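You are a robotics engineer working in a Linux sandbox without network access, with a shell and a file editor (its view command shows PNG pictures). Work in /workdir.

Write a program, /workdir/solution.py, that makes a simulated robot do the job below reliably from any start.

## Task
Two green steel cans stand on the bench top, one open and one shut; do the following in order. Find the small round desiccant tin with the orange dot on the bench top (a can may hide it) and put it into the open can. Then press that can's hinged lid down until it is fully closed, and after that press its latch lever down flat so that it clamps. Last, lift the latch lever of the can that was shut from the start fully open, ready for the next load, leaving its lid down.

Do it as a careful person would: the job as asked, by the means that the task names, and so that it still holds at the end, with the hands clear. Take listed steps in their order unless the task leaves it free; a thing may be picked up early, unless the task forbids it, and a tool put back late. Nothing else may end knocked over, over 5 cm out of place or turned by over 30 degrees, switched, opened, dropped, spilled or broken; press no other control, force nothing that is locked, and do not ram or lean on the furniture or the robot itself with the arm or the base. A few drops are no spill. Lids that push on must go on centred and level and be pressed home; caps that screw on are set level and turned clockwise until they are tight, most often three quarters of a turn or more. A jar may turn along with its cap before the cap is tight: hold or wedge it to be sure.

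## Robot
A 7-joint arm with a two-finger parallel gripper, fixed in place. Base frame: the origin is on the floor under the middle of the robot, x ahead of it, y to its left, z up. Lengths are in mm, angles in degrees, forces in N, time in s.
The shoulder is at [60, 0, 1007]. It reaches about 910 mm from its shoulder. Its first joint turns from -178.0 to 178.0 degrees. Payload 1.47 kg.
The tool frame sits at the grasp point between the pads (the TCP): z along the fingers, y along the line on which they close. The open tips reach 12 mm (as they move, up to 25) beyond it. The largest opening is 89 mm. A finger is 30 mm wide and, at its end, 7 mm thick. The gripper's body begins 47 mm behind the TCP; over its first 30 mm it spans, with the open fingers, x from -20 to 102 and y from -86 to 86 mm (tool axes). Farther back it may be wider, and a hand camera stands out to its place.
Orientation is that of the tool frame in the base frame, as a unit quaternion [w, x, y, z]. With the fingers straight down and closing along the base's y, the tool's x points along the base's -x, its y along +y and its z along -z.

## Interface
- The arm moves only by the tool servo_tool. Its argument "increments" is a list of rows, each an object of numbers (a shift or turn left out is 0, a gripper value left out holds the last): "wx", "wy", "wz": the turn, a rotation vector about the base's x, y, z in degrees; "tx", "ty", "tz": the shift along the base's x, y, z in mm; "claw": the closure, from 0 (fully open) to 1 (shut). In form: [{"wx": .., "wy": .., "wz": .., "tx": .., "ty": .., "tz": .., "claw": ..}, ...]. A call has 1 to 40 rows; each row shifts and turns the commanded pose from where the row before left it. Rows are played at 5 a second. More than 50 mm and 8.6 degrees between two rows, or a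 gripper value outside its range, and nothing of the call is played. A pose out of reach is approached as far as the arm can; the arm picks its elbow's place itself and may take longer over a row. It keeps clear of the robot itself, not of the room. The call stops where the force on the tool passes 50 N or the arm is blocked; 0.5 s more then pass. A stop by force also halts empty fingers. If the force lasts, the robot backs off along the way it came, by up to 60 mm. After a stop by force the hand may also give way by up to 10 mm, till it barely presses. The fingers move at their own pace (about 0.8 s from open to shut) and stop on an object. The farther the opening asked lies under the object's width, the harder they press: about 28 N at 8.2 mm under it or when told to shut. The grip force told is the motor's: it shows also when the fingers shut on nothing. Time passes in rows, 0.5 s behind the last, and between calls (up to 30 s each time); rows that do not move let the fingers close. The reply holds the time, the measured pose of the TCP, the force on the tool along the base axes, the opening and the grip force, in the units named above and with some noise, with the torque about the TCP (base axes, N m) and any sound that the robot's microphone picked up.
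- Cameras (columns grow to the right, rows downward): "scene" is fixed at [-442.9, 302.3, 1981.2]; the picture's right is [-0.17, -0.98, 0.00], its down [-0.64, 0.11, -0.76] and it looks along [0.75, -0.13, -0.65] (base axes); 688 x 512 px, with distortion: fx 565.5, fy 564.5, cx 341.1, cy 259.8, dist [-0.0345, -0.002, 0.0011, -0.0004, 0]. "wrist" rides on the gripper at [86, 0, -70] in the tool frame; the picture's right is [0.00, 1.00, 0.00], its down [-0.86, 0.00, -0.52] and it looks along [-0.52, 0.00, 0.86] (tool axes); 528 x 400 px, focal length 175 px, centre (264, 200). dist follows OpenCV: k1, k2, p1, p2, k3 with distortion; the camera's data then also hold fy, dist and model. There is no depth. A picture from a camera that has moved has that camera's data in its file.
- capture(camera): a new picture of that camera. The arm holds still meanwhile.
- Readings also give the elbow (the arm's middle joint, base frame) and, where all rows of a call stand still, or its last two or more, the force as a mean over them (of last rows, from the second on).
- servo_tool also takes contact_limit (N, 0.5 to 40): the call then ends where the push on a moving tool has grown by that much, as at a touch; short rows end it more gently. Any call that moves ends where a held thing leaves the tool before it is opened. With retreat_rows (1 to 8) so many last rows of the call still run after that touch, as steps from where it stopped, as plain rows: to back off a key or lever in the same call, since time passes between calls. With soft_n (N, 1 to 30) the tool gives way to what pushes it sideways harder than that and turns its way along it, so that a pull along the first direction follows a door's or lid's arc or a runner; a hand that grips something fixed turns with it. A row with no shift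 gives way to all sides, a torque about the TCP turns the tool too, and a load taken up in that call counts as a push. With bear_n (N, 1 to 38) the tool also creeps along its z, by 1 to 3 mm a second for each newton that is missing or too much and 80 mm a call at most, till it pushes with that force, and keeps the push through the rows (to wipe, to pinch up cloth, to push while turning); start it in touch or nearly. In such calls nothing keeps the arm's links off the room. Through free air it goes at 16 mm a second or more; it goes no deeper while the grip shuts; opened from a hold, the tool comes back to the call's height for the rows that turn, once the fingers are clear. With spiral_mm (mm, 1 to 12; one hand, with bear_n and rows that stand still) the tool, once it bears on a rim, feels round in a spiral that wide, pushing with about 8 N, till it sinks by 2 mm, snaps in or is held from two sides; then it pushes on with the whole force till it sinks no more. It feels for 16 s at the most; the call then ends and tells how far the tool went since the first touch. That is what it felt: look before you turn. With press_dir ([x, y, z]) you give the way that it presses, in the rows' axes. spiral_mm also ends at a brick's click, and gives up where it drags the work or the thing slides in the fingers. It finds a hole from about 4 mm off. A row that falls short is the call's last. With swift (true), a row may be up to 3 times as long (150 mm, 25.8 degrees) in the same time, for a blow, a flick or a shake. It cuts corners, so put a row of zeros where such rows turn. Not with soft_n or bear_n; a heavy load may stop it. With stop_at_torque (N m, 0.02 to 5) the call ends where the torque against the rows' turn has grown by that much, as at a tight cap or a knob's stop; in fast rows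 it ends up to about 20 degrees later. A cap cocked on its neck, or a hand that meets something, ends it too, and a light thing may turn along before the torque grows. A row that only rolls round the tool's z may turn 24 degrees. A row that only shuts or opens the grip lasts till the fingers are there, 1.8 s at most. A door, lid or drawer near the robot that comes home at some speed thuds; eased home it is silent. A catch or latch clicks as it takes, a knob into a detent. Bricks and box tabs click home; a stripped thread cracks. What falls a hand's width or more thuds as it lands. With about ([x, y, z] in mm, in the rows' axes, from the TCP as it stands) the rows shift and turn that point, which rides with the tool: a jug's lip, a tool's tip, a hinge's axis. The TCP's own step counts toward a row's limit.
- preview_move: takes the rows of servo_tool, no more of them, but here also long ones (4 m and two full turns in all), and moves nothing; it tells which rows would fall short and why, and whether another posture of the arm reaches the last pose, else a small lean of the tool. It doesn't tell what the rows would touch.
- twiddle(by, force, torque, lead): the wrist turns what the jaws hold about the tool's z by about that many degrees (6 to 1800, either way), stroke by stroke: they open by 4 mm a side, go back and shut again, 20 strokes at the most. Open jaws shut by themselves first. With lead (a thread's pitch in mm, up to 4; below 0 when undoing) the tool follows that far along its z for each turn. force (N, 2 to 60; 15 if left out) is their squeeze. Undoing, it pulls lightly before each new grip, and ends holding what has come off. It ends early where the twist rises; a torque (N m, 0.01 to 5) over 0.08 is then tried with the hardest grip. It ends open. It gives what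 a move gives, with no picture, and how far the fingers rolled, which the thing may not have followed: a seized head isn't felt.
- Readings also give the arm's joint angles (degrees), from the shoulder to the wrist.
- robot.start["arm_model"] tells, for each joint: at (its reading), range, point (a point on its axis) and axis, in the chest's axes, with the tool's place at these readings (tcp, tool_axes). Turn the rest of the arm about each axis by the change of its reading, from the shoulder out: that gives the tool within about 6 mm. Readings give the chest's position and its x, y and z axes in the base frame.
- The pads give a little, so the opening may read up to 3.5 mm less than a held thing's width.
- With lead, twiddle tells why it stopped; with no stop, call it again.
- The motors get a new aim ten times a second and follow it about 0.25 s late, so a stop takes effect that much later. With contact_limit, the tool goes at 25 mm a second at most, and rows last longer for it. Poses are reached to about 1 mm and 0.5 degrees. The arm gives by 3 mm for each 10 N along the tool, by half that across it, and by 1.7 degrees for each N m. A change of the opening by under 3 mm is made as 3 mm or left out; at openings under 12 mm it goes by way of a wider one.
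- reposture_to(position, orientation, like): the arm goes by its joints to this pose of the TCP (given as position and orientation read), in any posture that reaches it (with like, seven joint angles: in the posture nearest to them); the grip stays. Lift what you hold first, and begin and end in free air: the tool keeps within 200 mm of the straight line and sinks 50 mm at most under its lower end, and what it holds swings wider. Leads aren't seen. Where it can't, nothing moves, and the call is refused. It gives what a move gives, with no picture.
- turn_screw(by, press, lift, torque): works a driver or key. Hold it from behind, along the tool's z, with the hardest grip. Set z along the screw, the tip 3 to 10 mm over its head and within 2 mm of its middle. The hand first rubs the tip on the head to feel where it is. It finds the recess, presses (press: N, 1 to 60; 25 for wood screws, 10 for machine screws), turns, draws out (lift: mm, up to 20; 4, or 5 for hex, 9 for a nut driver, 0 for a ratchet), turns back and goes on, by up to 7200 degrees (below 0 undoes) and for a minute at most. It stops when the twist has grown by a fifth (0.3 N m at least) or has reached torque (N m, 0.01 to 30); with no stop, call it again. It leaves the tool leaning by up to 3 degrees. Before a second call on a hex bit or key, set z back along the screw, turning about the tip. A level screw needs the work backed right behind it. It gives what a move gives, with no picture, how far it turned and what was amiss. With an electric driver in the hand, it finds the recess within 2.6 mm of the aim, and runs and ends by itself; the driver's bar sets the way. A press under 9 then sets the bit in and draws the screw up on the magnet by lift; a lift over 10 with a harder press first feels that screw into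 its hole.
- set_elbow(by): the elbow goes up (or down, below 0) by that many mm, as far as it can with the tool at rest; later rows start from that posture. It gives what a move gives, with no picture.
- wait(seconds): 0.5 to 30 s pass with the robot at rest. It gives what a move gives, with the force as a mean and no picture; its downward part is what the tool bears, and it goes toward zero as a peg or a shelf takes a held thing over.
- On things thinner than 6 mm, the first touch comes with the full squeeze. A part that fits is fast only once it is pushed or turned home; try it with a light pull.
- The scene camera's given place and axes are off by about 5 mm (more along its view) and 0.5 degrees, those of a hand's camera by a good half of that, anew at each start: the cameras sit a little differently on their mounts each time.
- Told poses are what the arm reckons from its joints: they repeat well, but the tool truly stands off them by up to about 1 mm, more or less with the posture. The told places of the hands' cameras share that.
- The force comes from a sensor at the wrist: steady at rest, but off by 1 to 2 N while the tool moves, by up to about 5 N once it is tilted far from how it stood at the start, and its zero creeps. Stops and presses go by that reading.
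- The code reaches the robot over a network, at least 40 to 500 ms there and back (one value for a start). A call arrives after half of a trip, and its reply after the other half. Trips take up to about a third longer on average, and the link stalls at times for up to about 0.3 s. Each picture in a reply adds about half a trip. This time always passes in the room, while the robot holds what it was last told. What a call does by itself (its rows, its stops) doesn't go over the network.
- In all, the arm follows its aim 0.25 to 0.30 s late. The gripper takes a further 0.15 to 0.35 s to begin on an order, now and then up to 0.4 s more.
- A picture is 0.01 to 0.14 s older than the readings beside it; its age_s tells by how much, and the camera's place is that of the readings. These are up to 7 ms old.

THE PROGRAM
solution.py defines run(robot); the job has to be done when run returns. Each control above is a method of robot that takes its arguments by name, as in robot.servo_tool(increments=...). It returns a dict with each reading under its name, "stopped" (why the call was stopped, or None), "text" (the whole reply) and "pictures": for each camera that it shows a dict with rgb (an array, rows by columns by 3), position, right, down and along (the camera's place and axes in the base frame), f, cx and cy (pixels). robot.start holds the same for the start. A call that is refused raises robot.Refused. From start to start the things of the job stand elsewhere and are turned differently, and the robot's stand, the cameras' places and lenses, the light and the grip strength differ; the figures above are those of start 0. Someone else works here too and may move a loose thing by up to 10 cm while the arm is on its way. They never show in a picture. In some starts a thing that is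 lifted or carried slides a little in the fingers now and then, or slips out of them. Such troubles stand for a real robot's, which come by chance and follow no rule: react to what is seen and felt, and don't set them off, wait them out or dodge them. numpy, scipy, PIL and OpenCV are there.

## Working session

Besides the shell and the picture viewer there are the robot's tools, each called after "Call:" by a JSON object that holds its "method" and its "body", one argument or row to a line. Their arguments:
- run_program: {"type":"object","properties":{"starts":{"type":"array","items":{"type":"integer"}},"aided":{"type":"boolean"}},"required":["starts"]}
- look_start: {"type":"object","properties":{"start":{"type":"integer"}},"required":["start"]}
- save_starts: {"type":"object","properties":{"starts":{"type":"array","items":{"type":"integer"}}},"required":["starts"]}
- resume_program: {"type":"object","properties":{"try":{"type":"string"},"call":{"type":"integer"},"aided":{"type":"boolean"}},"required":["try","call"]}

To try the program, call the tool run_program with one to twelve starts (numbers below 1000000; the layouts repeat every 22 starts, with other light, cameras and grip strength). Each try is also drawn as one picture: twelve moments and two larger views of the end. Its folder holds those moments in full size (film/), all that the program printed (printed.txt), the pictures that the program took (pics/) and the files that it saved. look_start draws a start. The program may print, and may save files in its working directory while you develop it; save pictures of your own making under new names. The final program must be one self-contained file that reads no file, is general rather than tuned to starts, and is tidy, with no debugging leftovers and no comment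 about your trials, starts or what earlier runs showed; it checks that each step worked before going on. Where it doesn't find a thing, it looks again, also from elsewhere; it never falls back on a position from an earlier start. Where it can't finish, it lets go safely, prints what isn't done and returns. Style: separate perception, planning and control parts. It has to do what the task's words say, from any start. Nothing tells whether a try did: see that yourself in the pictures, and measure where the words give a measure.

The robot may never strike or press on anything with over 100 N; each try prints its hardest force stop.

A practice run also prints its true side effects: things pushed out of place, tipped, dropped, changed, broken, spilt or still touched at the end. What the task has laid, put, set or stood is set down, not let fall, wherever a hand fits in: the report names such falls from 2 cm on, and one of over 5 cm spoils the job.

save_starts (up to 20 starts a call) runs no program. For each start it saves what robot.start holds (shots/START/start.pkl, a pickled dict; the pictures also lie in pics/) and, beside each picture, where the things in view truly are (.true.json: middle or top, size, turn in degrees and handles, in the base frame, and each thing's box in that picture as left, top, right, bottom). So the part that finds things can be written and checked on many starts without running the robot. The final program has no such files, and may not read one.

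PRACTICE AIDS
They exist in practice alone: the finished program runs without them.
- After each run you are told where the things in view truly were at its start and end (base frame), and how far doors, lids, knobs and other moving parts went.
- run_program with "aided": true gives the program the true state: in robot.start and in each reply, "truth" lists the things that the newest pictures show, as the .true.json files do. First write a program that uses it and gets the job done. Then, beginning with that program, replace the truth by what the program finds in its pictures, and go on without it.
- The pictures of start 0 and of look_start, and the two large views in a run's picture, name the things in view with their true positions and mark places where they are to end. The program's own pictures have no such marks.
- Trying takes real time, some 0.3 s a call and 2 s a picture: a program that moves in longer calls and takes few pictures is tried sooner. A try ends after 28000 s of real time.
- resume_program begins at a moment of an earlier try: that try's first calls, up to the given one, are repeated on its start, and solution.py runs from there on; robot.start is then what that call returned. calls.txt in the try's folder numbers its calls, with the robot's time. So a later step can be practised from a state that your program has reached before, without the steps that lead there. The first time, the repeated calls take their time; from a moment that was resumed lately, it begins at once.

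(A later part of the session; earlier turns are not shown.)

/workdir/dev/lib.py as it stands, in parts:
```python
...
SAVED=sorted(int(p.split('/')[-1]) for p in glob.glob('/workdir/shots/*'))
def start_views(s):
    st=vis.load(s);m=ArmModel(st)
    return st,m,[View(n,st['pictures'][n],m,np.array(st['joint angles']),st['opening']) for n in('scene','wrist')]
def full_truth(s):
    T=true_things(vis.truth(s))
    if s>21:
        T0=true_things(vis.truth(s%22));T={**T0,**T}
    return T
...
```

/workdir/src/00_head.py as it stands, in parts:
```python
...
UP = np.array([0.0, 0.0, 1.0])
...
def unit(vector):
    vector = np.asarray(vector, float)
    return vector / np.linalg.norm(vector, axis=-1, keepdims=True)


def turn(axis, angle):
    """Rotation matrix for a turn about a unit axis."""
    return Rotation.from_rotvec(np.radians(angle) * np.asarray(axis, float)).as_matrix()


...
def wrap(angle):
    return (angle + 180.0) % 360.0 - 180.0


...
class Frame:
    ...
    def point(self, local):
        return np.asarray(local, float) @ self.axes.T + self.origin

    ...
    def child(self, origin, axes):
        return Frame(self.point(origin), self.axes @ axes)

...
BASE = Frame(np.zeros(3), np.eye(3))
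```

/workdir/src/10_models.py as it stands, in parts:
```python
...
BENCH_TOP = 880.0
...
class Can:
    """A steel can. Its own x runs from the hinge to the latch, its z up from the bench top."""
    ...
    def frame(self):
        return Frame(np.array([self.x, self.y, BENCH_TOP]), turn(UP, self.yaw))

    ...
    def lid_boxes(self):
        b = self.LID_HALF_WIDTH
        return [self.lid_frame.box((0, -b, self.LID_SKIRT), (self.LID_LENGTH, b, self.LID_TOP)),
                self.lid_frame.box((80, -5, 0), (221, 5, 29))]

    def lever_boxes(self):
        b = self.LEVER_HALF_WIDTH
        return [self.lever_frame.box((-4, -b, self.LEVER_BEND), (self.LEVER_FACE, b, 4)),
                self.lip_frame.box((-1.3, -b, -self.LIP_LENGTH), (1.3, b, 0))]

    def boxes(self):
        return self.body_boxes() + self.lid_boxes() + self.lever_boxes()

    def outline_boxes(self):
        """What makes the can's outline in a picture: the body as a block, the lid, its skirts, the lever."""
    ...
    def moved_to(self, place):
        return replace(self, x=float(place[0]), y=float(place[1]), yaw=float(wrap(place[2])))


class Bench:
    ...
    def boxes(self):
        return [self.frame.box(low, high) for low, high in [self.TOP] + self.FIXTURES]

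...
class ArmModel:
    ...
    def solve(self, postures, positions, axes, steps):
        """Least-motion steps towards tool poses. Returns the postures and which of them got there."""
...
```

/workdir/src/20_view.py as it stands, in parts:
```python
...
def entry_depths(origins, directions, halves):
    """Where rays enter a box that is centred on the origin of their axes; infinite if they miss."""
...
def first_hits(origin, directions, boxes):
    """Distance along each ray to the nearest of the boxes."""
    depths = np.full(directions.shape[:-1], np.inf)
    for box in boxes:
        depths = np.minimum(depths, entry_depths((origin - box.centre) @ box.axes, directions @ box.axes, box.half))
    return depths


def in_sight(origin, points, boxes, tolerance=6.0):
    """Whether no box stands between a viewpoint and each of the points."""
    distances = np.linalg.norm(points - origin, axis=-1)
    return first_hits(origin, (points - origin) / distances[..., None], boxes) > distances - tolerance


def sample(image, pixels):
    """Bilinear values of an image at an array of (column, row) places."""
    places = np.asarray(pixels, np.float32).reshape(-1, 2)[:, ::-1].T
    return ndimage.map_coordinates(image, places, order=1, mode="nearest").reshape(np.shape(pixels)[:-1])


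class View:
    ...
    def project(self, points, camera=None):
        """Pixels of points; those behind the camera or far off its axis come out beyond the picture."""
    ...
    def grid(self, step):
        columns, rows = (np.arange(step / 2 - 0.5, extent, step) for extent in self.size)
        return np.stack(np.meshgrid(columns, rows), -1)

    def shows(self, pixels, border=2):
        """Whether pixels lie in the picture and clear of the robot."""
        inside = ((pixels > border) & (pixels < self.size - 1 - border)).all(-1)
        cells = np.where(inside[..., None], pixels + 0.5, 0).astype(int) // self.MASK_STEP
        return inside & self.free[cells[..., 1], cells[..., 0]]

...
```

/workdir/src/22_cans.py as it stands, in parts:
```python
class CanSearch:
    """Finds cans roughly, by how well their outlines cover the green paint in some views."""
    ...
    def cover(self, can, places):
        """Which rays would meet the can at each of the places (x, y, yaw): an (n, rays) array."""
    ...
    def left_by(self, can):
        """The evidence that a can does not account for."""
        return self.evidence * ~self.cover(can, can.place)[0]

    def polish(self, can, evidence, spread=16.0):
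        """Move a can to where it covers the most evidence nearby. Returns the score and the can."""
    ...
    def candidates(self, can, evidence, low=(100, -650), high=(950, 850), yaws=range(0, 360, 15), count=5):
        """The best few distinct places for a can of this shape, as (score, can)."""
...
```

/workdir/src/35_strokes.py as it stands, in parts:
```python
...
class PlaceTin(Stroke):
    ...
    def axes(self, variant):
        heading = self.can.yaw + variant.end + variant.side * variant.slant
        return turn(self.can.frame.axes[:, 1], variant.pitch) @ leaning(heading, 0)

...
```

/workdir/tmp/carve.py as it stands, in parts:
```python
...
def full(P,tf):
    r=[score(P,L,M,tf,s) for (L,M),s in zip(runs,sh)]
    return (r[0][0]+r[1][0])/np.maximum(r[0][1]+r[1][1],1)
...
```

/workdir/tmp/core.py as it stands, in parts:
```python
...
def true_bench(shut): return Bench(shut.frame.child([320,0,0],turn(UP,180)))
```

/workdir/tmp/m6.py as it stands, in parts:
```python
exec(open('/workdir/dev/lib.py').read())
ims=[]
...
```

View /workdir/tmp/a.png

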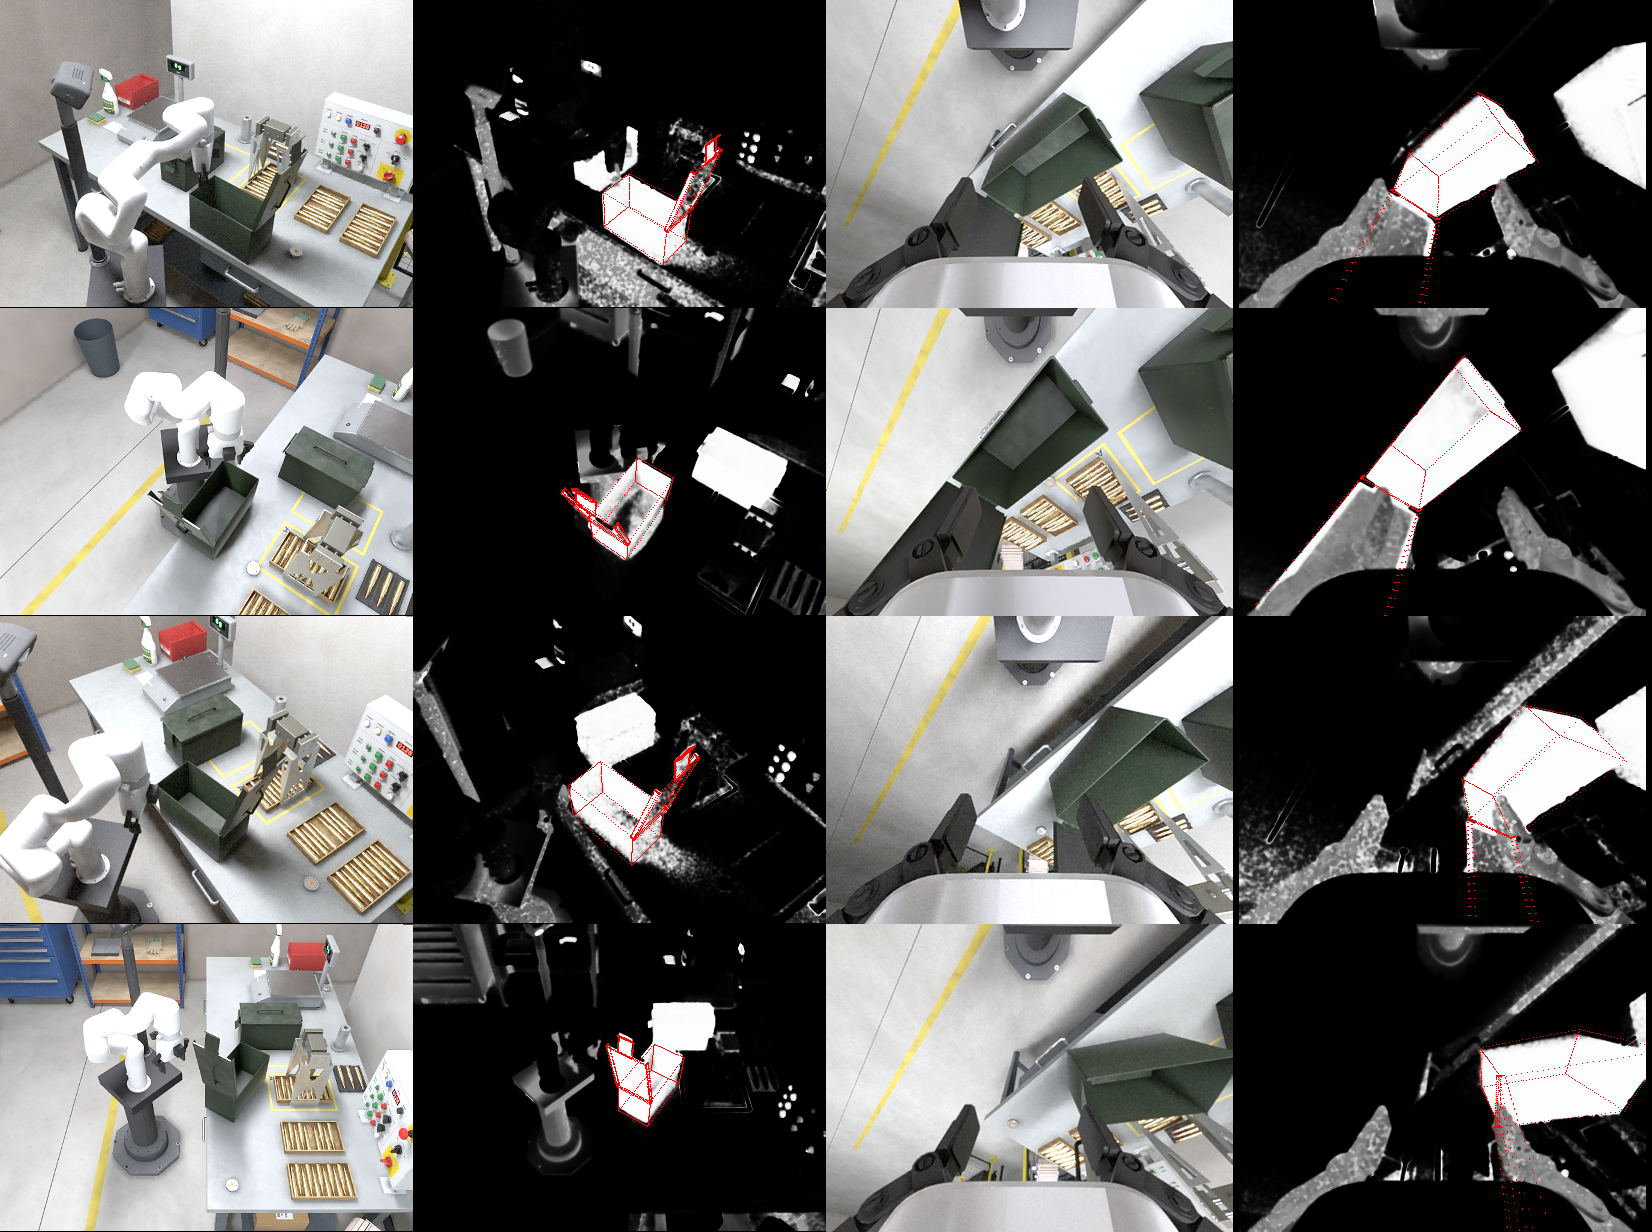

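```bash
cd /workdir && cat > tmp/m7.py <<'E'
exec(open('/workdir/dev/lib.py').read())
for s in (2,6,7,10,12,19):
    st,m,V=start_views(s);T=full_truth(s);S=CanSearch(V);n=len(S.bundles[0][1]);o=T['open']
    for c in (o,replace(o,lid=0,lever=0)):
        e=S.cover(c,c.place)[0]*S.left_by(T['shut']);print(s,c.lid,e[:n].sum().round(),e[n:].sum().round(),S.polish(c,S.left_by(T['shut']))[0],end=' | ')
    print([(round(a),(c.place-o.place).round()) for a,c in S.candidates(o,S.evidence)])
E
python3 tmp/m7.py
```

```text
2 103.0 127.0 91.0 223.2931365966797 | 2 0 123.0 84.0 215.51205444335938 | [(241, array([ -14.,    3., -171.])), (240, array([ -18.,    5., -174.])), (239, array([ -19.,   10., -176.])), (224, array([-7., -6.,  1.])), (140, array([ 24.,  26., -89.]))]
6 103.0 56.0 108.0 166.71116638183594 | 6 0 56.0 99.0 159.9921875 | [(253, array([-104.,  452., -276.])), (252, array([-96., 451., -77.])), (249, array([-110.,  456., -293.])), (242, array([-87., 438., -66.])), (196, array([-136.,  433.,   31.]))]
7 103.0 130.0 82.0 227.7364501953125 | 7 0 124.0 74.0 214.6230926513672 | [(311, array([-59., 379.,  88.])), (282, array([-62., 353., 103.])), (256, array([-58., 385., -90.])), (253, array([-4., 10.,  1.])), (236, array([-103.,  295.,  130.]))]
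10 103.0 256.0 85.0 343.4713439941406 | 10 0 200.0 80.0 285.2259521484375 | [(439, array([ 191.,  252., -236.])), (438, array([ 193.,  254., -236.])), (428, array([ 176.,  246., -230.])), (395, array([ 193.,  276., -216.])), (368, array([   4.,    0., -359.]))]
12 103.0 130.0 100.0 237.461669921875 | 12 0 140.0 97.0 238.95254516601562 | [(247, array([  18.,    4., -200.])), (246, array([  15.,    9., -210.])), (246, array([1., 0., 3.])), (240, array([   2.,   20., -213.])), (205, array([-48.,  86., -45.]))]
19 103.0 113.0 102.0 216.09625244140625 | 19 0 90.0 100.0 194.43673706054688 | [(234, array([  -7.,    2., -186.])), (234, array([  -9.,    3., -187.])), (233, array([  -0.,  -10., -181.])), (222, array([ 2.,  4., -3.])), (221, array([ 1.,  3., -2.]))]
```

```bash
cd /workdir && cat > src/22_cans.py <<'E'
class CanSearch:
    """Finds cans roughly, by how well their outlines cover the green paint in some views."""
    REGION = BASE.box((0, -750, BENCH_TOP), (1050, 950, BENCH_TOP + 560))

    def __init__(self, views):
        self.views, self.bundles, paint, dark = views, [], [], []
        self.random = np.random.default_rng(0)
        for view in views:
            step, weight = (9, 0.5) if view.name == "wrist" else (view.focal[0] / 65, 1.0)
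            pixels = view.grid(step).reshape(-1, 2)
            rays = view.rays(pixels)
            keep = view.shows(pixels) & np.isfinite(first_hits(view.camera.origin, rays, [self.REGION]))
            self.bundles.append((view.camera.origin, rays[keep].astype(np.float32)))
            darkness = np.maximum(view.paint, np.tanh((0.36 - view.grey) / 0.08))
            for values, image in ((paint, view.paint), (dark, darkness)):
                values.append(weight * sample(cv2.GaussianBlur(image, (0, 0), step / 4), pixels[keep]))
        self.paint, self.dark = np.concatenate(paint), np.concatenate(dark)

    def _hits(self, boxes, places):
        """Which rays meet the boxes of a can at the origin, when it is put at each of the places."""
        turns = Rotation.from_rotvec(np.radians(places[:, 2:]) * UP).as_matrix()
        spin = turns[:1] if np.ptp(places[:, 2]) == 0 else turns
        parts = []
        for origin, rays in self.bundles:
            local = np.einsum("ni,nij->nj", origin - places * [1, 1, 0], turns)
            hit = np.zeros((len(places), len(rays)), bool)
            for box in boxes:
                start = ((local - box.centre) @ box.axes).astype(np.float32)[:, None]
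                hit |= np.isfinite(entry_depths(start, rays @ (spin @ box.axes).astype(np.float32), box.half))
            parts.append(hit)
        return np.hstack(parts)

    def _cover(self, can, places):
        """The rays that meet the body, and those that meet only the lid, whose inside is black."""
        model = can.moved_to((0, 0, 0))
        block = model.frame.box((-Can.HALF_LENGTH, -Can.HALF_WIDTH, 0), (Can.HALF_LENGTH, Can.HALF_WIDTH, 186))
        body = self._hits([block], places)
        lid = self._hits(model.lid_boxes()[:1] + model.lever_boxes()[:1], places) if can.lid else np.zeros_like(body)
        return body, lid & ~body

    def unexplained(self, can):
        """The rays that pass a can."""
        if can is None:
            return np.ones(len(self.paint), bool)
        body, lid = self._cover(can, can.place[None])
        return ~(body | lid)[0]

    def scores(self, can, places, beside=None):
        """How much is explained by the can at each of the places, over what the can `beside` explains."""
        body, lid = self._cover(can, np.atleast_2d(places))
        left = self.unexplained(beside)
        return body @ (self.paint * left) + lid @ (self.dark * left)

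    def polish(self, can, beside, spread=16.0):
        """Move a can to the best place nearby."""
        place = can.place
        for scale in spread * 0.65 ** np.arange(5):
            places = np.vstack([place, place + self.random.normal(size=(30, 3)) * [scale, scale, scale / 2.5]])
            place = places[np.argmax(self.scores(can, places, beside))]
        return can.moved_to(place)

    def best_place(self, can, beside, low=(100, -650), high=(950, 850), yaws=range(0, 180, 15)):
        """The best place within a region for a can of this shape, or None if no paint is seen there."""
        spots = np.stack(np.meshgrid(*(np.arange(a, b, 25.0) for a, b in zip(low, high))), -1).reshape(-1, 2)
        if beside is not None:
            spots = spots[np.linalg.norm(spots - beside.place[:2], axis=1) > 2 * Can.HALF_WIDTH]
        column = np.stack([np.c_[spots, np.full(len(spots), BENCH_TOP + z)] for z in (40, 90, 140)])
        votes = []
        for view in self.views:
            pixels = view.project(column)
            shown = view.shows(pixels)
            votes.append((sample(view.paint, pixels) * shown).sum(0) / np.maximum(shown.sum(0), 1))
        spots = spots[(np.min(votes, 0) > -0.6) & (np.max(votes, 0) > 0.1)]
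        if not len(spots):
            return None
        grids = [np.c_[spots, np.full(len(spots), yaw)] for yaw in yaws]
        scores = np.concatenate([self.scores(can, places, beside) for places in grids])
        return self.polish(can.moved_to(np.vstack(grids)[np.argmax(scores)]), beside) if scores.max() > 10 else None

    def pairs(self):
        """Readings of the views as (score, can, shut can or None), the best first."""
        first = self.best_place(Can(0, 0, 0), None)
        if first is None:
            return []
        second = self.best_place(Can(0, 0, 0), first)
        readings = [(first, second)]
        for body, other in ((first, second), (second, first)):
            if body is not None:
                opened = replace(body, lid=Can.LID_OPEN, lever=Can.LEVER_OPEN)
                for yaw in (body.yaw, body.yaw + 180):
                    found = self.best_place(opened, other, body.place[:2] - 100, body.place[:2] + 101,
                                            yaw + np.arange(-45, 46, 15))
                    readings += [(found, other)] if found else []
        ranked = []
        for can, shut in readings:
            shut = shut and self.polish(shut, can)
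            can = self.polish(can, shut, 8.0)
            score = self.scores(can, can.place, shut)[0] + (self.scores(shut, shut.place)[0] if shut else 0)
            ranked.append((float(score), can, shut))
        return sorted(ranked, key=lambda reading: -reading[0])


E
cat > tmp/m5.py <<'E'
exec(open('/workdir/dev/lib.py').read())
for s in SAVED[int(sys.argv[1])::2]:
    st,m,V=start_views(s);T=full_truth(s);t=time.time();S=CanSearch(V);R=S.pairs();_,a,b=R[0]
    def err(c,t,half=False):
        if c is None: return None
        d=c.place-t.place;d[2]=(d[2]+90)%180-90 if half else wrap(d[2]);return d.round(0)
    print(s,'%.1fs'%(time.time()-t),a.lid,err(a,T['open']),err(b,T['shut'],True),[(round(r[0]),r[1].lid) for r in R])
E
export OMP_NUM_THREADS=1; python3 tmp/m5.py 0 > tmp/o1 & python3 tmp/m5.py 1 > tmp/o2; wait; cat tmp/o1 tmp/o2 | sort -n
```

```text
0 0.7s 103.0 [1. 0. 0.] [5. 3. 0.] [(554, 103.0), (470, 0.0), (437, 103.0), (429, 103.0), (362, 103.0)]
1 1.0s 103.0 [ 6. 17.  0.] [12. 13.  4.] [(467, 103.0), (384, 103.0), (372, 0.0), (353, 103.0), (333, 103.0)]
2 0.5s 103.0 [-3. -6. -0.] [-6.  8. -0.] [(322, 103.0), (292, 0.0), (290, 103.0), (272, 103.0), (239, 103.0)]
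3 0.6s 0.0 [   2.    3. -175.] [29. 41.  1.] [(255, 0.0), (244, 103.0), (243, 103.0), (229, 103.0), (213, 103.0)]
4 0.5s 103.0 [ 1. 13.  1.] [ 3. 12.  2.] [(345, 103.0), (307, 0.0), (306, 103.0), (284, 103.0), (134, 103.0)]
5 0.6s 103.0 [-5.  2.  0.] [ 5. 12. -0.] [(513, 103.0), (502, 0.0), (469, 103.0), (460, 103.0), (349, 103.0)]
6 0.7s 103.0 [1. 2. 1.] [ 1. -3.  1.] [(437, 103.0), (424, 0.0), (383, 103.0), (380, 103.0), (321, 103.0)]
7 0.5s 103.0 [1. 9. 1.] [ 3.  6. -1.] [(481, 103.0), (467, 0.0), (463, 103.0), (428, 103.0), (335, 103.0)]
8 0.5s 103.0 [-7. -4. -2.] [ 1. -5. -0.] [(295, 103.0), (269, 0.0), (256, 103.0), (227, 103.0), (195, 103.0)]
9 1.0s 103.0 [ 2. -1.  1.] [5. 1. 6.] [(428, 103.0), (377, 103.0), (354, 0.0), (340, 103.0), (320, 103.0)]
10 0.7s 103.0 [ 5. -1.  1.] [ 6. -1. -0.] [(616, 103.0), (566, 0.0), (564, 103.0), (488, 103.0), (485, 103.0)]
11 1.2s 103.0 [-0. 14.  1.] [-12.  25.   7.] [(457, 103.0), (411, 0.0), (397, 103.0), (390, 103.0), (345, 103.0)]
12 0.7s 103.0 [1. 3. 1.] [ 0.  9. -2.] [(392, 103.0), (370, 0.0), (351, 103.0), (322, 103.0), (318, 103.0)]
13 1.0s 103.0 [ 7. 15.  1.] [ 9.  1. -6.] [(414, 103.0), (350, 103.0), (346, 0.0), (326, 103.0), (325, 103.0)]
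14 1.1s 103.0 [3. 1. 1.] [ 8.  4. -5.] [(526, 103.0), (427, 0.0), (420, 103.0), (415, 103.0), (413, 103.0)]
15 1.0s 103.0 [-3. -7. -0.] [-0. -5.  3.] [(450, 103.0), (423, 0.0), (411, 103.0), (406, 103.0), (385, 103.0)]
16 0.6s 103.0 [-2. -6. -1.] [ 1.  1. -0.] [(361, 103.0), (311, 0.0), (286, 103.0), (280, 103.0), (258, 103.0)]
17 0.9s 103.0 [-1.  9.  0.] [ 1.  2. -2.] [(509, 103.0), (416, 0.0), (414, 103.0), (402, 103.0), (376, 103.0)]
18 0.5s 103.0 [ 4. -0.  2.] [ 4. -1. -0.] [(395, 103.0), (394, 0.0), (392, 103.0), (350, 103.0), (320, 103.0)]
19 0.6s 103.0 [-2.  3. -4.] [-13.   6.   7.] [(283, 103.0), (262, 0.0), (256, 103.0), (250, 103.0), (241, 103.0)]
20 0.4s 103.0 [10.  3. -3.] [ 5. -4.  1.] [(359, 103.0), (352, 0.0), (352, 103.0), (332, 103.0)]
21 0.7s 103.0 [-5. -0. -1.] [-14.   8.   2.] [(440, 103.0), (422, 0.0), (402, 103.0), (370, 103.0), (287, 103.0)]
22 0.7s 103.0 [-1. -5. -1.] [  3. -11.   1.] [(771, 103.0), (627, 0.0), (614, 103.0), (607, 103.0), (556, 103.0)]
23 0.6s 103.0 [-2. -0. -0.] [ 9.  1. -1.] [(544, 103.0), (493, 0.0), (471, 103.0), (438, 103.0), (349, 103.0)]
24 0.7s 103.0 [ 4.  9. -0.] [4. 6. 1.] [(476, 103.0), (416, 0.0), (415, 103.0), (384, 103.0), (363, 103.0)]
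25 0.6s 0.0 [   0.   -1. -180.] [-2.  5.  2.] [(270, 0.0), (263, 103.0), (254, 103.0), (231, 103.0), (202, 103.0)]
26 0.6s 103.0 [14. 12.  0.] [25.  4. -0.] [(433, 103.0), (423, 0.0), (406, 103.0), (375, 103.0), (296, 103.0)]
30 0.7s 103.0 [4. 3. 0.] [12.  3.  0.] [(461, 103.0), (428, 0.0), (407, 103.0), (369, 103.0), (290, 103.0)]
32 0.8s 103.0 [-5.  6. -1.] [-10.  -1.   1.] [(616, 103.0), (573, 103.0), (569, 0.0), (511, 103.0), (441, 103.0)]
47 0.6s 0.0 [  -1.   -2. -179.] [-3.  2.  2.] [(286, 0.0), (277, 103.0), (266, 103.0), (259, 103.0), (240, 103.0)]
69 1.0s 0.0 [  -0.    9. -179.] [-5.  1.  2.] [(366, 0.0), (355, 103.0), (333, 103.0), (320, 103.0), (272, 103.0)]
91 1.0s 0.0 [   5.   -3. -177.] [4. 4. 1.] [(402, 0.0), (392, 103.0), (380, 103.0), (339, 103.0), (298, 103.0)]
```

```bash
cd /workdir && cat > src/24_track.py <<'E'
def box_edges(box, spacing, margin):
    """Points along the twelve edges of a box, and the direction of the edge at each."""
    points, directions = [], []
    for k in range(3):
        run = box.half[k] - margin
        if run > 0:
            steps = np.linspace(-run, run, int(2 * run / spacing) + 2)[:, None] * np.eye(3)[k]
            for signs in ((1, 1), (1, -1), (-1, 1), (-1, -1)):
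                points.append(steps + np.insert(signs, k, 0) * box.half)
                directions.append(np.tile(np.eye(3)[k], (len(steps), 1)))
    return np.vstack(points) @ box.axes.T + box.centre, np.vstack(directions) @ box.axes.T


@dataclass
class Edges:
    """Points of a can's outline in one view, and where the picture has its edge near each."""
    points: np.ndarray
    normals: np.ndarray
    found: np.ndarray
    offsets: np.ndarray
    slop: np.ndarray

    @property
    def agreeing(self):
        return np.abs(self.offsets) < 1.0 + self.slop


def find_edges(view, can, boxes, screens, reach, spacing=9.0):
    """Match the outline of some of a can's boxes with dark-to-light edges up to `reach` mm from it.

    `screens` are other things, which may hide the outline.
    """
    origin = view.camera.origin
    points, directions = map(np.vstack, zip(*(box_edges(box, spacing, 5.0) for box in boxes)))
    pixels = view.project(points)
    keep = view.shows(pixels, 4)
    points, directions, pixels = points[keep], directions[keep], pixels[keep]
    normals = unit(view.project(points + directions) - pixels + 1e-9)[:, ::-1] * [1, -1]
    own = can.outline_boxes()

    def covered(offset):
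        return np.isfinite(first_hits(origin, view.rays(pixels + offset * normals), own))

    normals *= np.where(covered(0.2), -1, 1)[:, None]
    keep = ~covered(0.2) & ~covered(2.5) & covered(-0.2) & covered(-1.2) & in_sight(origin, points, screens)
    keep &= view.shows(pixels + 3 * normals) & view.shows(pixels - 3 * normals)
    points, pixels, normals = points[keep], pixels[keep], normals[keep]

    scale = view.focal[0] / view.camera.local(points)[:, 2]
    steps = np.arange(-26.0, 26.1, 0.5)
    track = pixels[:, None] + steps[:, None] * normals[:, None]
    profile = sample(view.grey, track)
    rise = np.roll(profile, -2, 1) - np.roll(profile, 2, 1)
    inner = np.roll(profile, 4, 1)
    peak = (rise >= np.roll(rise, 1, 1)) & (rise > np.roll(rise, -1, 1))
    limit = np.minimum(reach * scale + 1.5, 23)[:, None]
    fit = peak & (np.abs(steps) < limit) & (inner < 0.62) & view.shows(track)
    strength = np.where(fit, rise / (inner + 0.15), 0)
    best = np.argmax(np.minimum(strength, 0.8) * np.exp(-0.5 * (steps / limit) ** 2), axis=1)
    rows = np.arange(len(points))
    before, here, after = (rise[rows, (best + k) % len(steps)] for k in (-1, 0, 1))
    offsets = steps[best] + 0.25 * (before - after) / np.minimum(before - 2 * here + after, -1e-9)
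    offsets = np.where(strength[rows, best] > 0.14, offsets, np.nan)
    return Edges(can.frame.local(points), normals, pixels + offsets[:, None] * normals, offsets, 0.8 * scale)


class Tracker:
    """Holds the places of the two cans and the mounting errors of the cameras, and refines them by edges."""
    CANS = (slice(0, 3), slice(3, 6))
    CAMERAS = {"wrist": slice(6, 12), "scene": slice(12, 18)}
    ROUGH, DRIFT = np.array([15.0, 15.0, 5.0]), np.array([0.8, 0.8, 0.2])

    def __init__(self, cans):
        self.shapes = list(cans)
        self.state = np.r_[cans[0].place, cans[1].place, np.zeros(12)]
        spreads = np.r_[self.ROUGH, self.ROUGH, [3, 3, 3], [0.35] * 3, [5, 5, 10], [0.5] * 3]
        self.covariance = np.diag(spreads ** 2)

    def can(self, index, state=None):
        return self.shapes[index].moved_to((self.state if state is None else state)[self.CANS[index]])

    def camera(self, view, state=None):
        error = (self.state if state is None else state)[self.CAMERAS[view.name]]
        return view.told.child(error[:3], turn(error[3:], 1))

    def doubt(self, index):
        """How far, in mm, the ends of a can may be from where they are thought to be."""
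        x, y, yaw = np.diag(self.covariance)[self.CANS[index]]
        return float(np.sqrt(x + y + yaw * np.radians(Can.HALF_LENGTH) ** 2))

    def put(self, index, can):
        """Forget where a can was, and take a rough new place for it."""
        part = self.CANS[index]
        self.shapes[index], self.state[part] = can, can.place
        self.covariance[part], self.covariance[:, part] = 0, 0
        self.covariance[part, part] = np.diag(self.ROUGH ** 2)

    def edges(self, view, index, fixtures, reach):
        view.camera = self.camera(view)
        can = self.can(index)
        return find_edges(view, can, can.outline_boxes()[:4], fixtures + self.can(1 - index).outline_boxes(), reach)

    def refine(self, views, fixtures):
        """Take in new views. Returns, for each can, how many outline points agree and how many were in view."""
        self.covariance[:6, :6] += np.diag(np.tile(self.DRIFT, 2) ** 2)
        prior, firmness = self.state.copy(), np.linalg.inv(self.covariance)
        reaches = (20, 12, 6, 3, 2) if max(self.doubt(0), self.doubt(1)) > 8 else (9, 5, 2)
        for reach in reaches:
            matches = [(view, index, self.edges(view, index, fixtures, reach)) for view in views for index in (0, 1)]
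            matches = [match for match in matches if np.isfinite(match[2].offsets).sum() > 5]
            information = firmness
            for _ in range(3 if matches else 0):
                errors = self._errors(matches, self.state)
                slopes = np.column_stack([self._errors(matches, self.state + step) - errors
                                          for step in np.eye(18) * 0.01]) / 0.01
                weights = self._weights(matches) / (1 + (errors / (0.5 * reach)) ** 2)
                information = firmness + slopes.T @ (weights[:, None] * slopes)
                self.state = self.state - np.linalg.solve(
                    information, slopes.T @ (weights * errors) + firmness @ (self.state - prior))
        self.covariance = np.linalg.inv(information)
        support = [np.concatenate([self.edges(view, index, fixtures, 2).agreeing for view in views]) for index in (0, 1)]
        return [(int(agreeing.sum()), len(agreeing)) for agreeing in support]

    def _errors(self, matches, state):
        """How far each found edge is off the outline, in standard deviations."""
        errors = []
        for view, index, edges in matches:
            pixels = view.project(self.can(index, state).frame.point(edges.points), self.camera(view, state))
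            error = ((pixels - edges.found) * edges.normals).sum(1) / np.hypot(0.6, edges.slop)
            errors.append(error[np.isfinite(edges.offsets)])
        return np.concatenate(errors)

    @staticmethod
    def _weights(matches):
        """Neighbouring points err alike, so that each outline only counts as a few of them."""
        counts = [np.isfinite(edges.offsets).sum() for _, _, edges in matches]
        return np.concatenate([np.full(count, min(0.4, 25 / count)) for count in counts])


E
cat > tmp/m8.py <<'E'
exec(open('/workdir/dev/lib.py').read())
for s in SAVED[int(sys.argv[1])::2]:
    st,m,V=start_views(s);T=full_truth(s);S=CanSearch(V);_,a,b=S.pairs()[0]
    if abs(wrap(b.yaw-T['shut'].yaw))>90: b=replace(b,yaw=b.yaw+180)
    if abs(wrap(a.yaw-T['open'].yaw))>90: a=replace(a,yaw=a.yaw+180)
    t=time.time();K=Tracker([a,b]);sup=K.refine(V,true_bench(b).boxes()[2:])
    def err(c,t):
        d=c.place-t.place;d[2]=wrap(d[2]);return d.round(1)
    print(s,'%.1fs'%(time.time()-t),err(K.can(0),T['open']),err(K.can(1),T['shut']),'%.1f %.1f'%(K.doubt(0),K.doubt(1)),sup,K.state[6:])
E
export OMP_NUM_THREADS=1; python3 tmp/m8.py 0 > tmp/o1 & python3 tmp/m8.py 1 > tmp/o2; wait; cat tmp/o1 tmp/o2 | sort -n
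```

```text
0 0.2s [ 2.  -0.5  0.3] [ 1.2  3.2 -0. ] 4.8 5.7 [(180, 196), (168, 182)] [ 0.2  2.1 -2.2 -0.1 -0.2 -0.1  0.8  0.3 -6.   0.1  0.1  0.1]
1 0.2s [1.6 4.9 0.3] [-0.5  9.1  0.1] 4.6 5.8 [(285, 382), (130, 134)] [  1.9   3.5  -5.   -0.3   0.3   0.1  -1.1   1.5 -12.9  -0.2  -0.3   0.2]
2 0.2s [ 1.3 -0.7  0.4] [-1.9  5.3  0.2] 4.5 5.4 [(308, 338), (109, 112)] [ 0.   3.  -3.8 -0.2  0.3 -0.2 -2.7 -1.5 -7.7  0.2  0.4 -0.1]
3 0.2s [-1.  -2.   0.3] [ 8.8 21.2  8.3] 4.7 6.4 [(304, 339), (130, 273)] [ 2.   1.9 -1.5 -0.2  0.1  0.1  0.8  1.6 -8.7 -0.8 -0.1 -0.1]
4 0.2s [-3.4  2.2 -0.3] [-2.8  6.3  0. ] 4.3 4.7 [(320, 398), (59, 78)] [ 1.   3.8 -4.4 -0.3  0.1  0.2  1.6 -1.6 -4.2  0.3  0.2 -0.2]
5 0.2s [-0.9  2.  -0.2] [-1.7  6.6 -0. ] 4.6 5.1 [(290, 376), (91, 107)] [ 0.2  1.9 -1.7 -0.1 -0.2 -0.1  1.6 -0.4 -8.5  0.1 -0.   0.3]
6 0.2s [-0.9  3.9 -0.7] [-2.   8.9 -0. ] 4.2 4.9 [(221, 318), (200, 225)] [-0.1  1.  -4.  -0.   0.1  0.2 -0.4  3.7 -7.1  0.3  0.3 -0.6]
7 0.2s [-1.8  3.1  0.2] [-1.8  4.9  0. ] 4.3 4.8 [(355, 411), (184, 207)] [ 1.   1.1  0.   0.2  0.2  0.2  2.6 -0.3 -2.5 -0.1  0.2  0.2]
8 0.2s [ 0.9 -0.6 -0.3] [ 2.9  1.5 -0. ] 4.6 5.0 [(267, 294), (194, 217)] [-0.9  0.5 -2.9  0.1  0.2  0.1 -2.1 -0.3 -8.8  0.1 -0.1 -0. ]
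9 0.2s [4.8 2.7 0.6] [ 5.5  6.  -0.1] 4.5 5.6 [(391, 463), (116, 129)] [ 0.2  1.5 -3.9  0.1  0.3  0.1  1.1  0.2 -9.8 -0.   0.2  0.1]
10 0.2s [ 4.9 -2.2  0.2] [ 9.5 -0.3 -0. ] 4.5 4.8 [(284, 311), (109, 155)] [ 0.4  1.8 -2.5 -0.3  0.1  0.2  1.1 -2.4 -3.8  0.  -0.2 -0.1]
11 0.2s [-2.8  6.5  0.3] [-5.4  9.5  0. ] 4.9 6.0 [(244, 291), (107, 138)] [ 1.5  0.8 -0.7 -0.   0.2 -0.2 -2.  -2.  -6.8 -0.3 -0.3  0.3]
12 0.2s [2.9 0.3 0. ] [-0.1  5.8  0.1] 4.4 5.7 [(249, 355), (174, 210)] [ 0.3  2.5 -3.6 -0.3  0.2 -0.1 -1.  -0.7 -2.6 -0.2  0.1  0.2]
13 0.2s [ 3.2  2.8 -0.6] [1.1 7.1 0. ] 4.5 5.7 [(403, 464), (143, 150)] [  1.2   1.8  -3.2  -0.    0.4   0.3  -0.    1.3 -12.8  -0.1  -0.3   0.1]
14 0.2s [ 4.1  1.5 -0.1] [2.4 7.  0.1] 4.4 5.7 [(291, 356), (121, 136)] [  0.5   1.7  -2.3  -0.    0.2  -0.1  -1.   -0.9 -10.7   0.2   0.1   0.2]
15 0.2s [-2.7 -1.2  0.3] [-4.4  1.6  0.3] 4.5 5.9 [(288, 339), (86, 123)] [-1.4  2.2 -1.3 -0.2  0.1  0.1 -1.5 -5.4 -0.8  0.3  0.2 -0.3]
16 0.2s [ 2.  -3.4 -0.6] [ 1.5  7.8 -0.3] 4.5 5.5 [(253, 305), (111, 115)] [-0.   1.5 -5.9 -0.   0.2  0.5  4.4 -1.4 -5.8  0.1  0.1 -0.2]
17 0.2s [ 3.2  3.1 -0.3] [ 1.3  9.  -0. ] 4.4 5.6 [(312, 394), (152, 160)] [ 0.7  3.2 -7.2 -0.1  0.6  0.2  1.2  2.4 -7.  -0.3  0.1  0.3]
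18 0.2s [1.5 1.9 0.1] [-1.1  4.5  0.3] 4.8 5.2 [(228, 316), (146, 185)] [ -1.3   1.3  -1.3  -0.1   0.   -0.   -2.4  -1.8 -17.2   0.    0.2  -0.5]
19 0.2s [ 5.5  4.7 -0.3] [5.1 8.2 0.1] 4.8 6.1 [(252, 293), (113, 152)] [  0.9  -0.4  -4.1   0.    0.2  -0.1   1.    2.4 -19.1  -0.4   0.3  -0.2]
20 0.2s [2.4 0.8 0. ] [0.9 1.8 0.2] 4.2 4.4 [(292, 389), (160, 189)] [-1.4  0.9 -2.6  0.2  0.3 -0.1 -3.6  1.9 -8.7 -0.2  0.3  0.1]
21 0.2s [-1.   1.2  0.5] [-2.5  3.6  1.4] 4.4 5.6 [(319, 347), (145, 166)] [-0.5  1.6 -3.5 -0.2  0.2 -0.1  1.  -2.  -0.7 -0.5  0.3  0.3]
22 0.2s [-0.7 -3.6 -0.3] [-1.3 -1.5 -0.7] 4.9 5.1 [(253, 310), (103, 142)] [ -1.1   1.3  -1.5   0.   -0.2  -0.1  -0.4  -0.4 -10.3  -0.1  -0.1   0.2]
23 0.2s [ 0.1 -1.9  0.2] [-0.8  2.  -0.2] 4.4 4.7 [(309, 394), (190, 212)] [ -1.6   2.1  -0.5  -0.2  -0.3   0.1  -1.3   3.1 -20.6   0.2   0.1  -0.4]
24 0.2s [2.2 2.8 0.1] [-0.2  8.5  0.2] 4.4 5.3 [(329, 342), (133, 137)] [  1.2  -0.2   2.5   0.1   0.4   0.   -2.4  -1.7 -18.9  -0.1  -0.   -0. ]
25 0.2s [ 2.5 -0.3  0.7] [2.1 5.9 0.8] 4.6 5.5 [(341, 357), (195, 238)] [  1.    1.6  -3.8  -0.2  -0.1   0.1   1.   -0.3 -17.8   0.2  -0.1  -0. ]
26 0.2s [ 5.  -1.6 -0.1] [ 5.9  1.7 -0.1] 4.3 4.8 [(405, 464), (115, 129)] [ 0.8  4.2 -2.6  0.2  0.3  0.1  2.8  0.8 -4.1 -0.2  0.8  0.3]
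30 0.2s [ 2.5 -1.2 -0.5] [ 7.6  1.9 -0.3] 4.6 5.1 [(248, 293), (164, 189)] [ 0.   0.9 -1.7  0.1  0.1 -0.1 -0.9 -0.4 -5.6  0.2  0.2 -0. ]
32 0.2s [6.5 1.3 0.4] [7.7 3.5 0. ] 4.6 4.9 [(254, 299), (178, 209)] [ -0.    1.7  -5.5  -0.2  -0.    0.2  -0.8  -3.4 -10.2   0.3  -0.7   0.1]
47 0.2s [ 2.2 -1.   0.5] [3.6 6.1 0.6] 4.6 5.5 [(324, 357), (228, 263)] [  1.1   0.8  -1.5  -0.1  -0.   -0.2   0.1   0.1 -17.9   0.2   0.2   0.1]
69 0.2s [ 4.  -4.7  0.3] [6.7 0.3 0.4] 4.6 5.5 [(329, 356), (198, 241)] [  1.8   1.2  -4.2  -0.3   0.1  -0.    1.1   1.5 -13.2  -0.5   0.2   0.1]
91 0.2s [ 5.3 -5.7  0.5] [ 6.2 -1.3  0.5] 4.5 5.5 [(341, 358), (210, 231)] [ 0.6  2.  -5.1 -0.5  0.1  0.3  2.3 -0.6 -4.4 -0.3 -0.2 -0.1]
```

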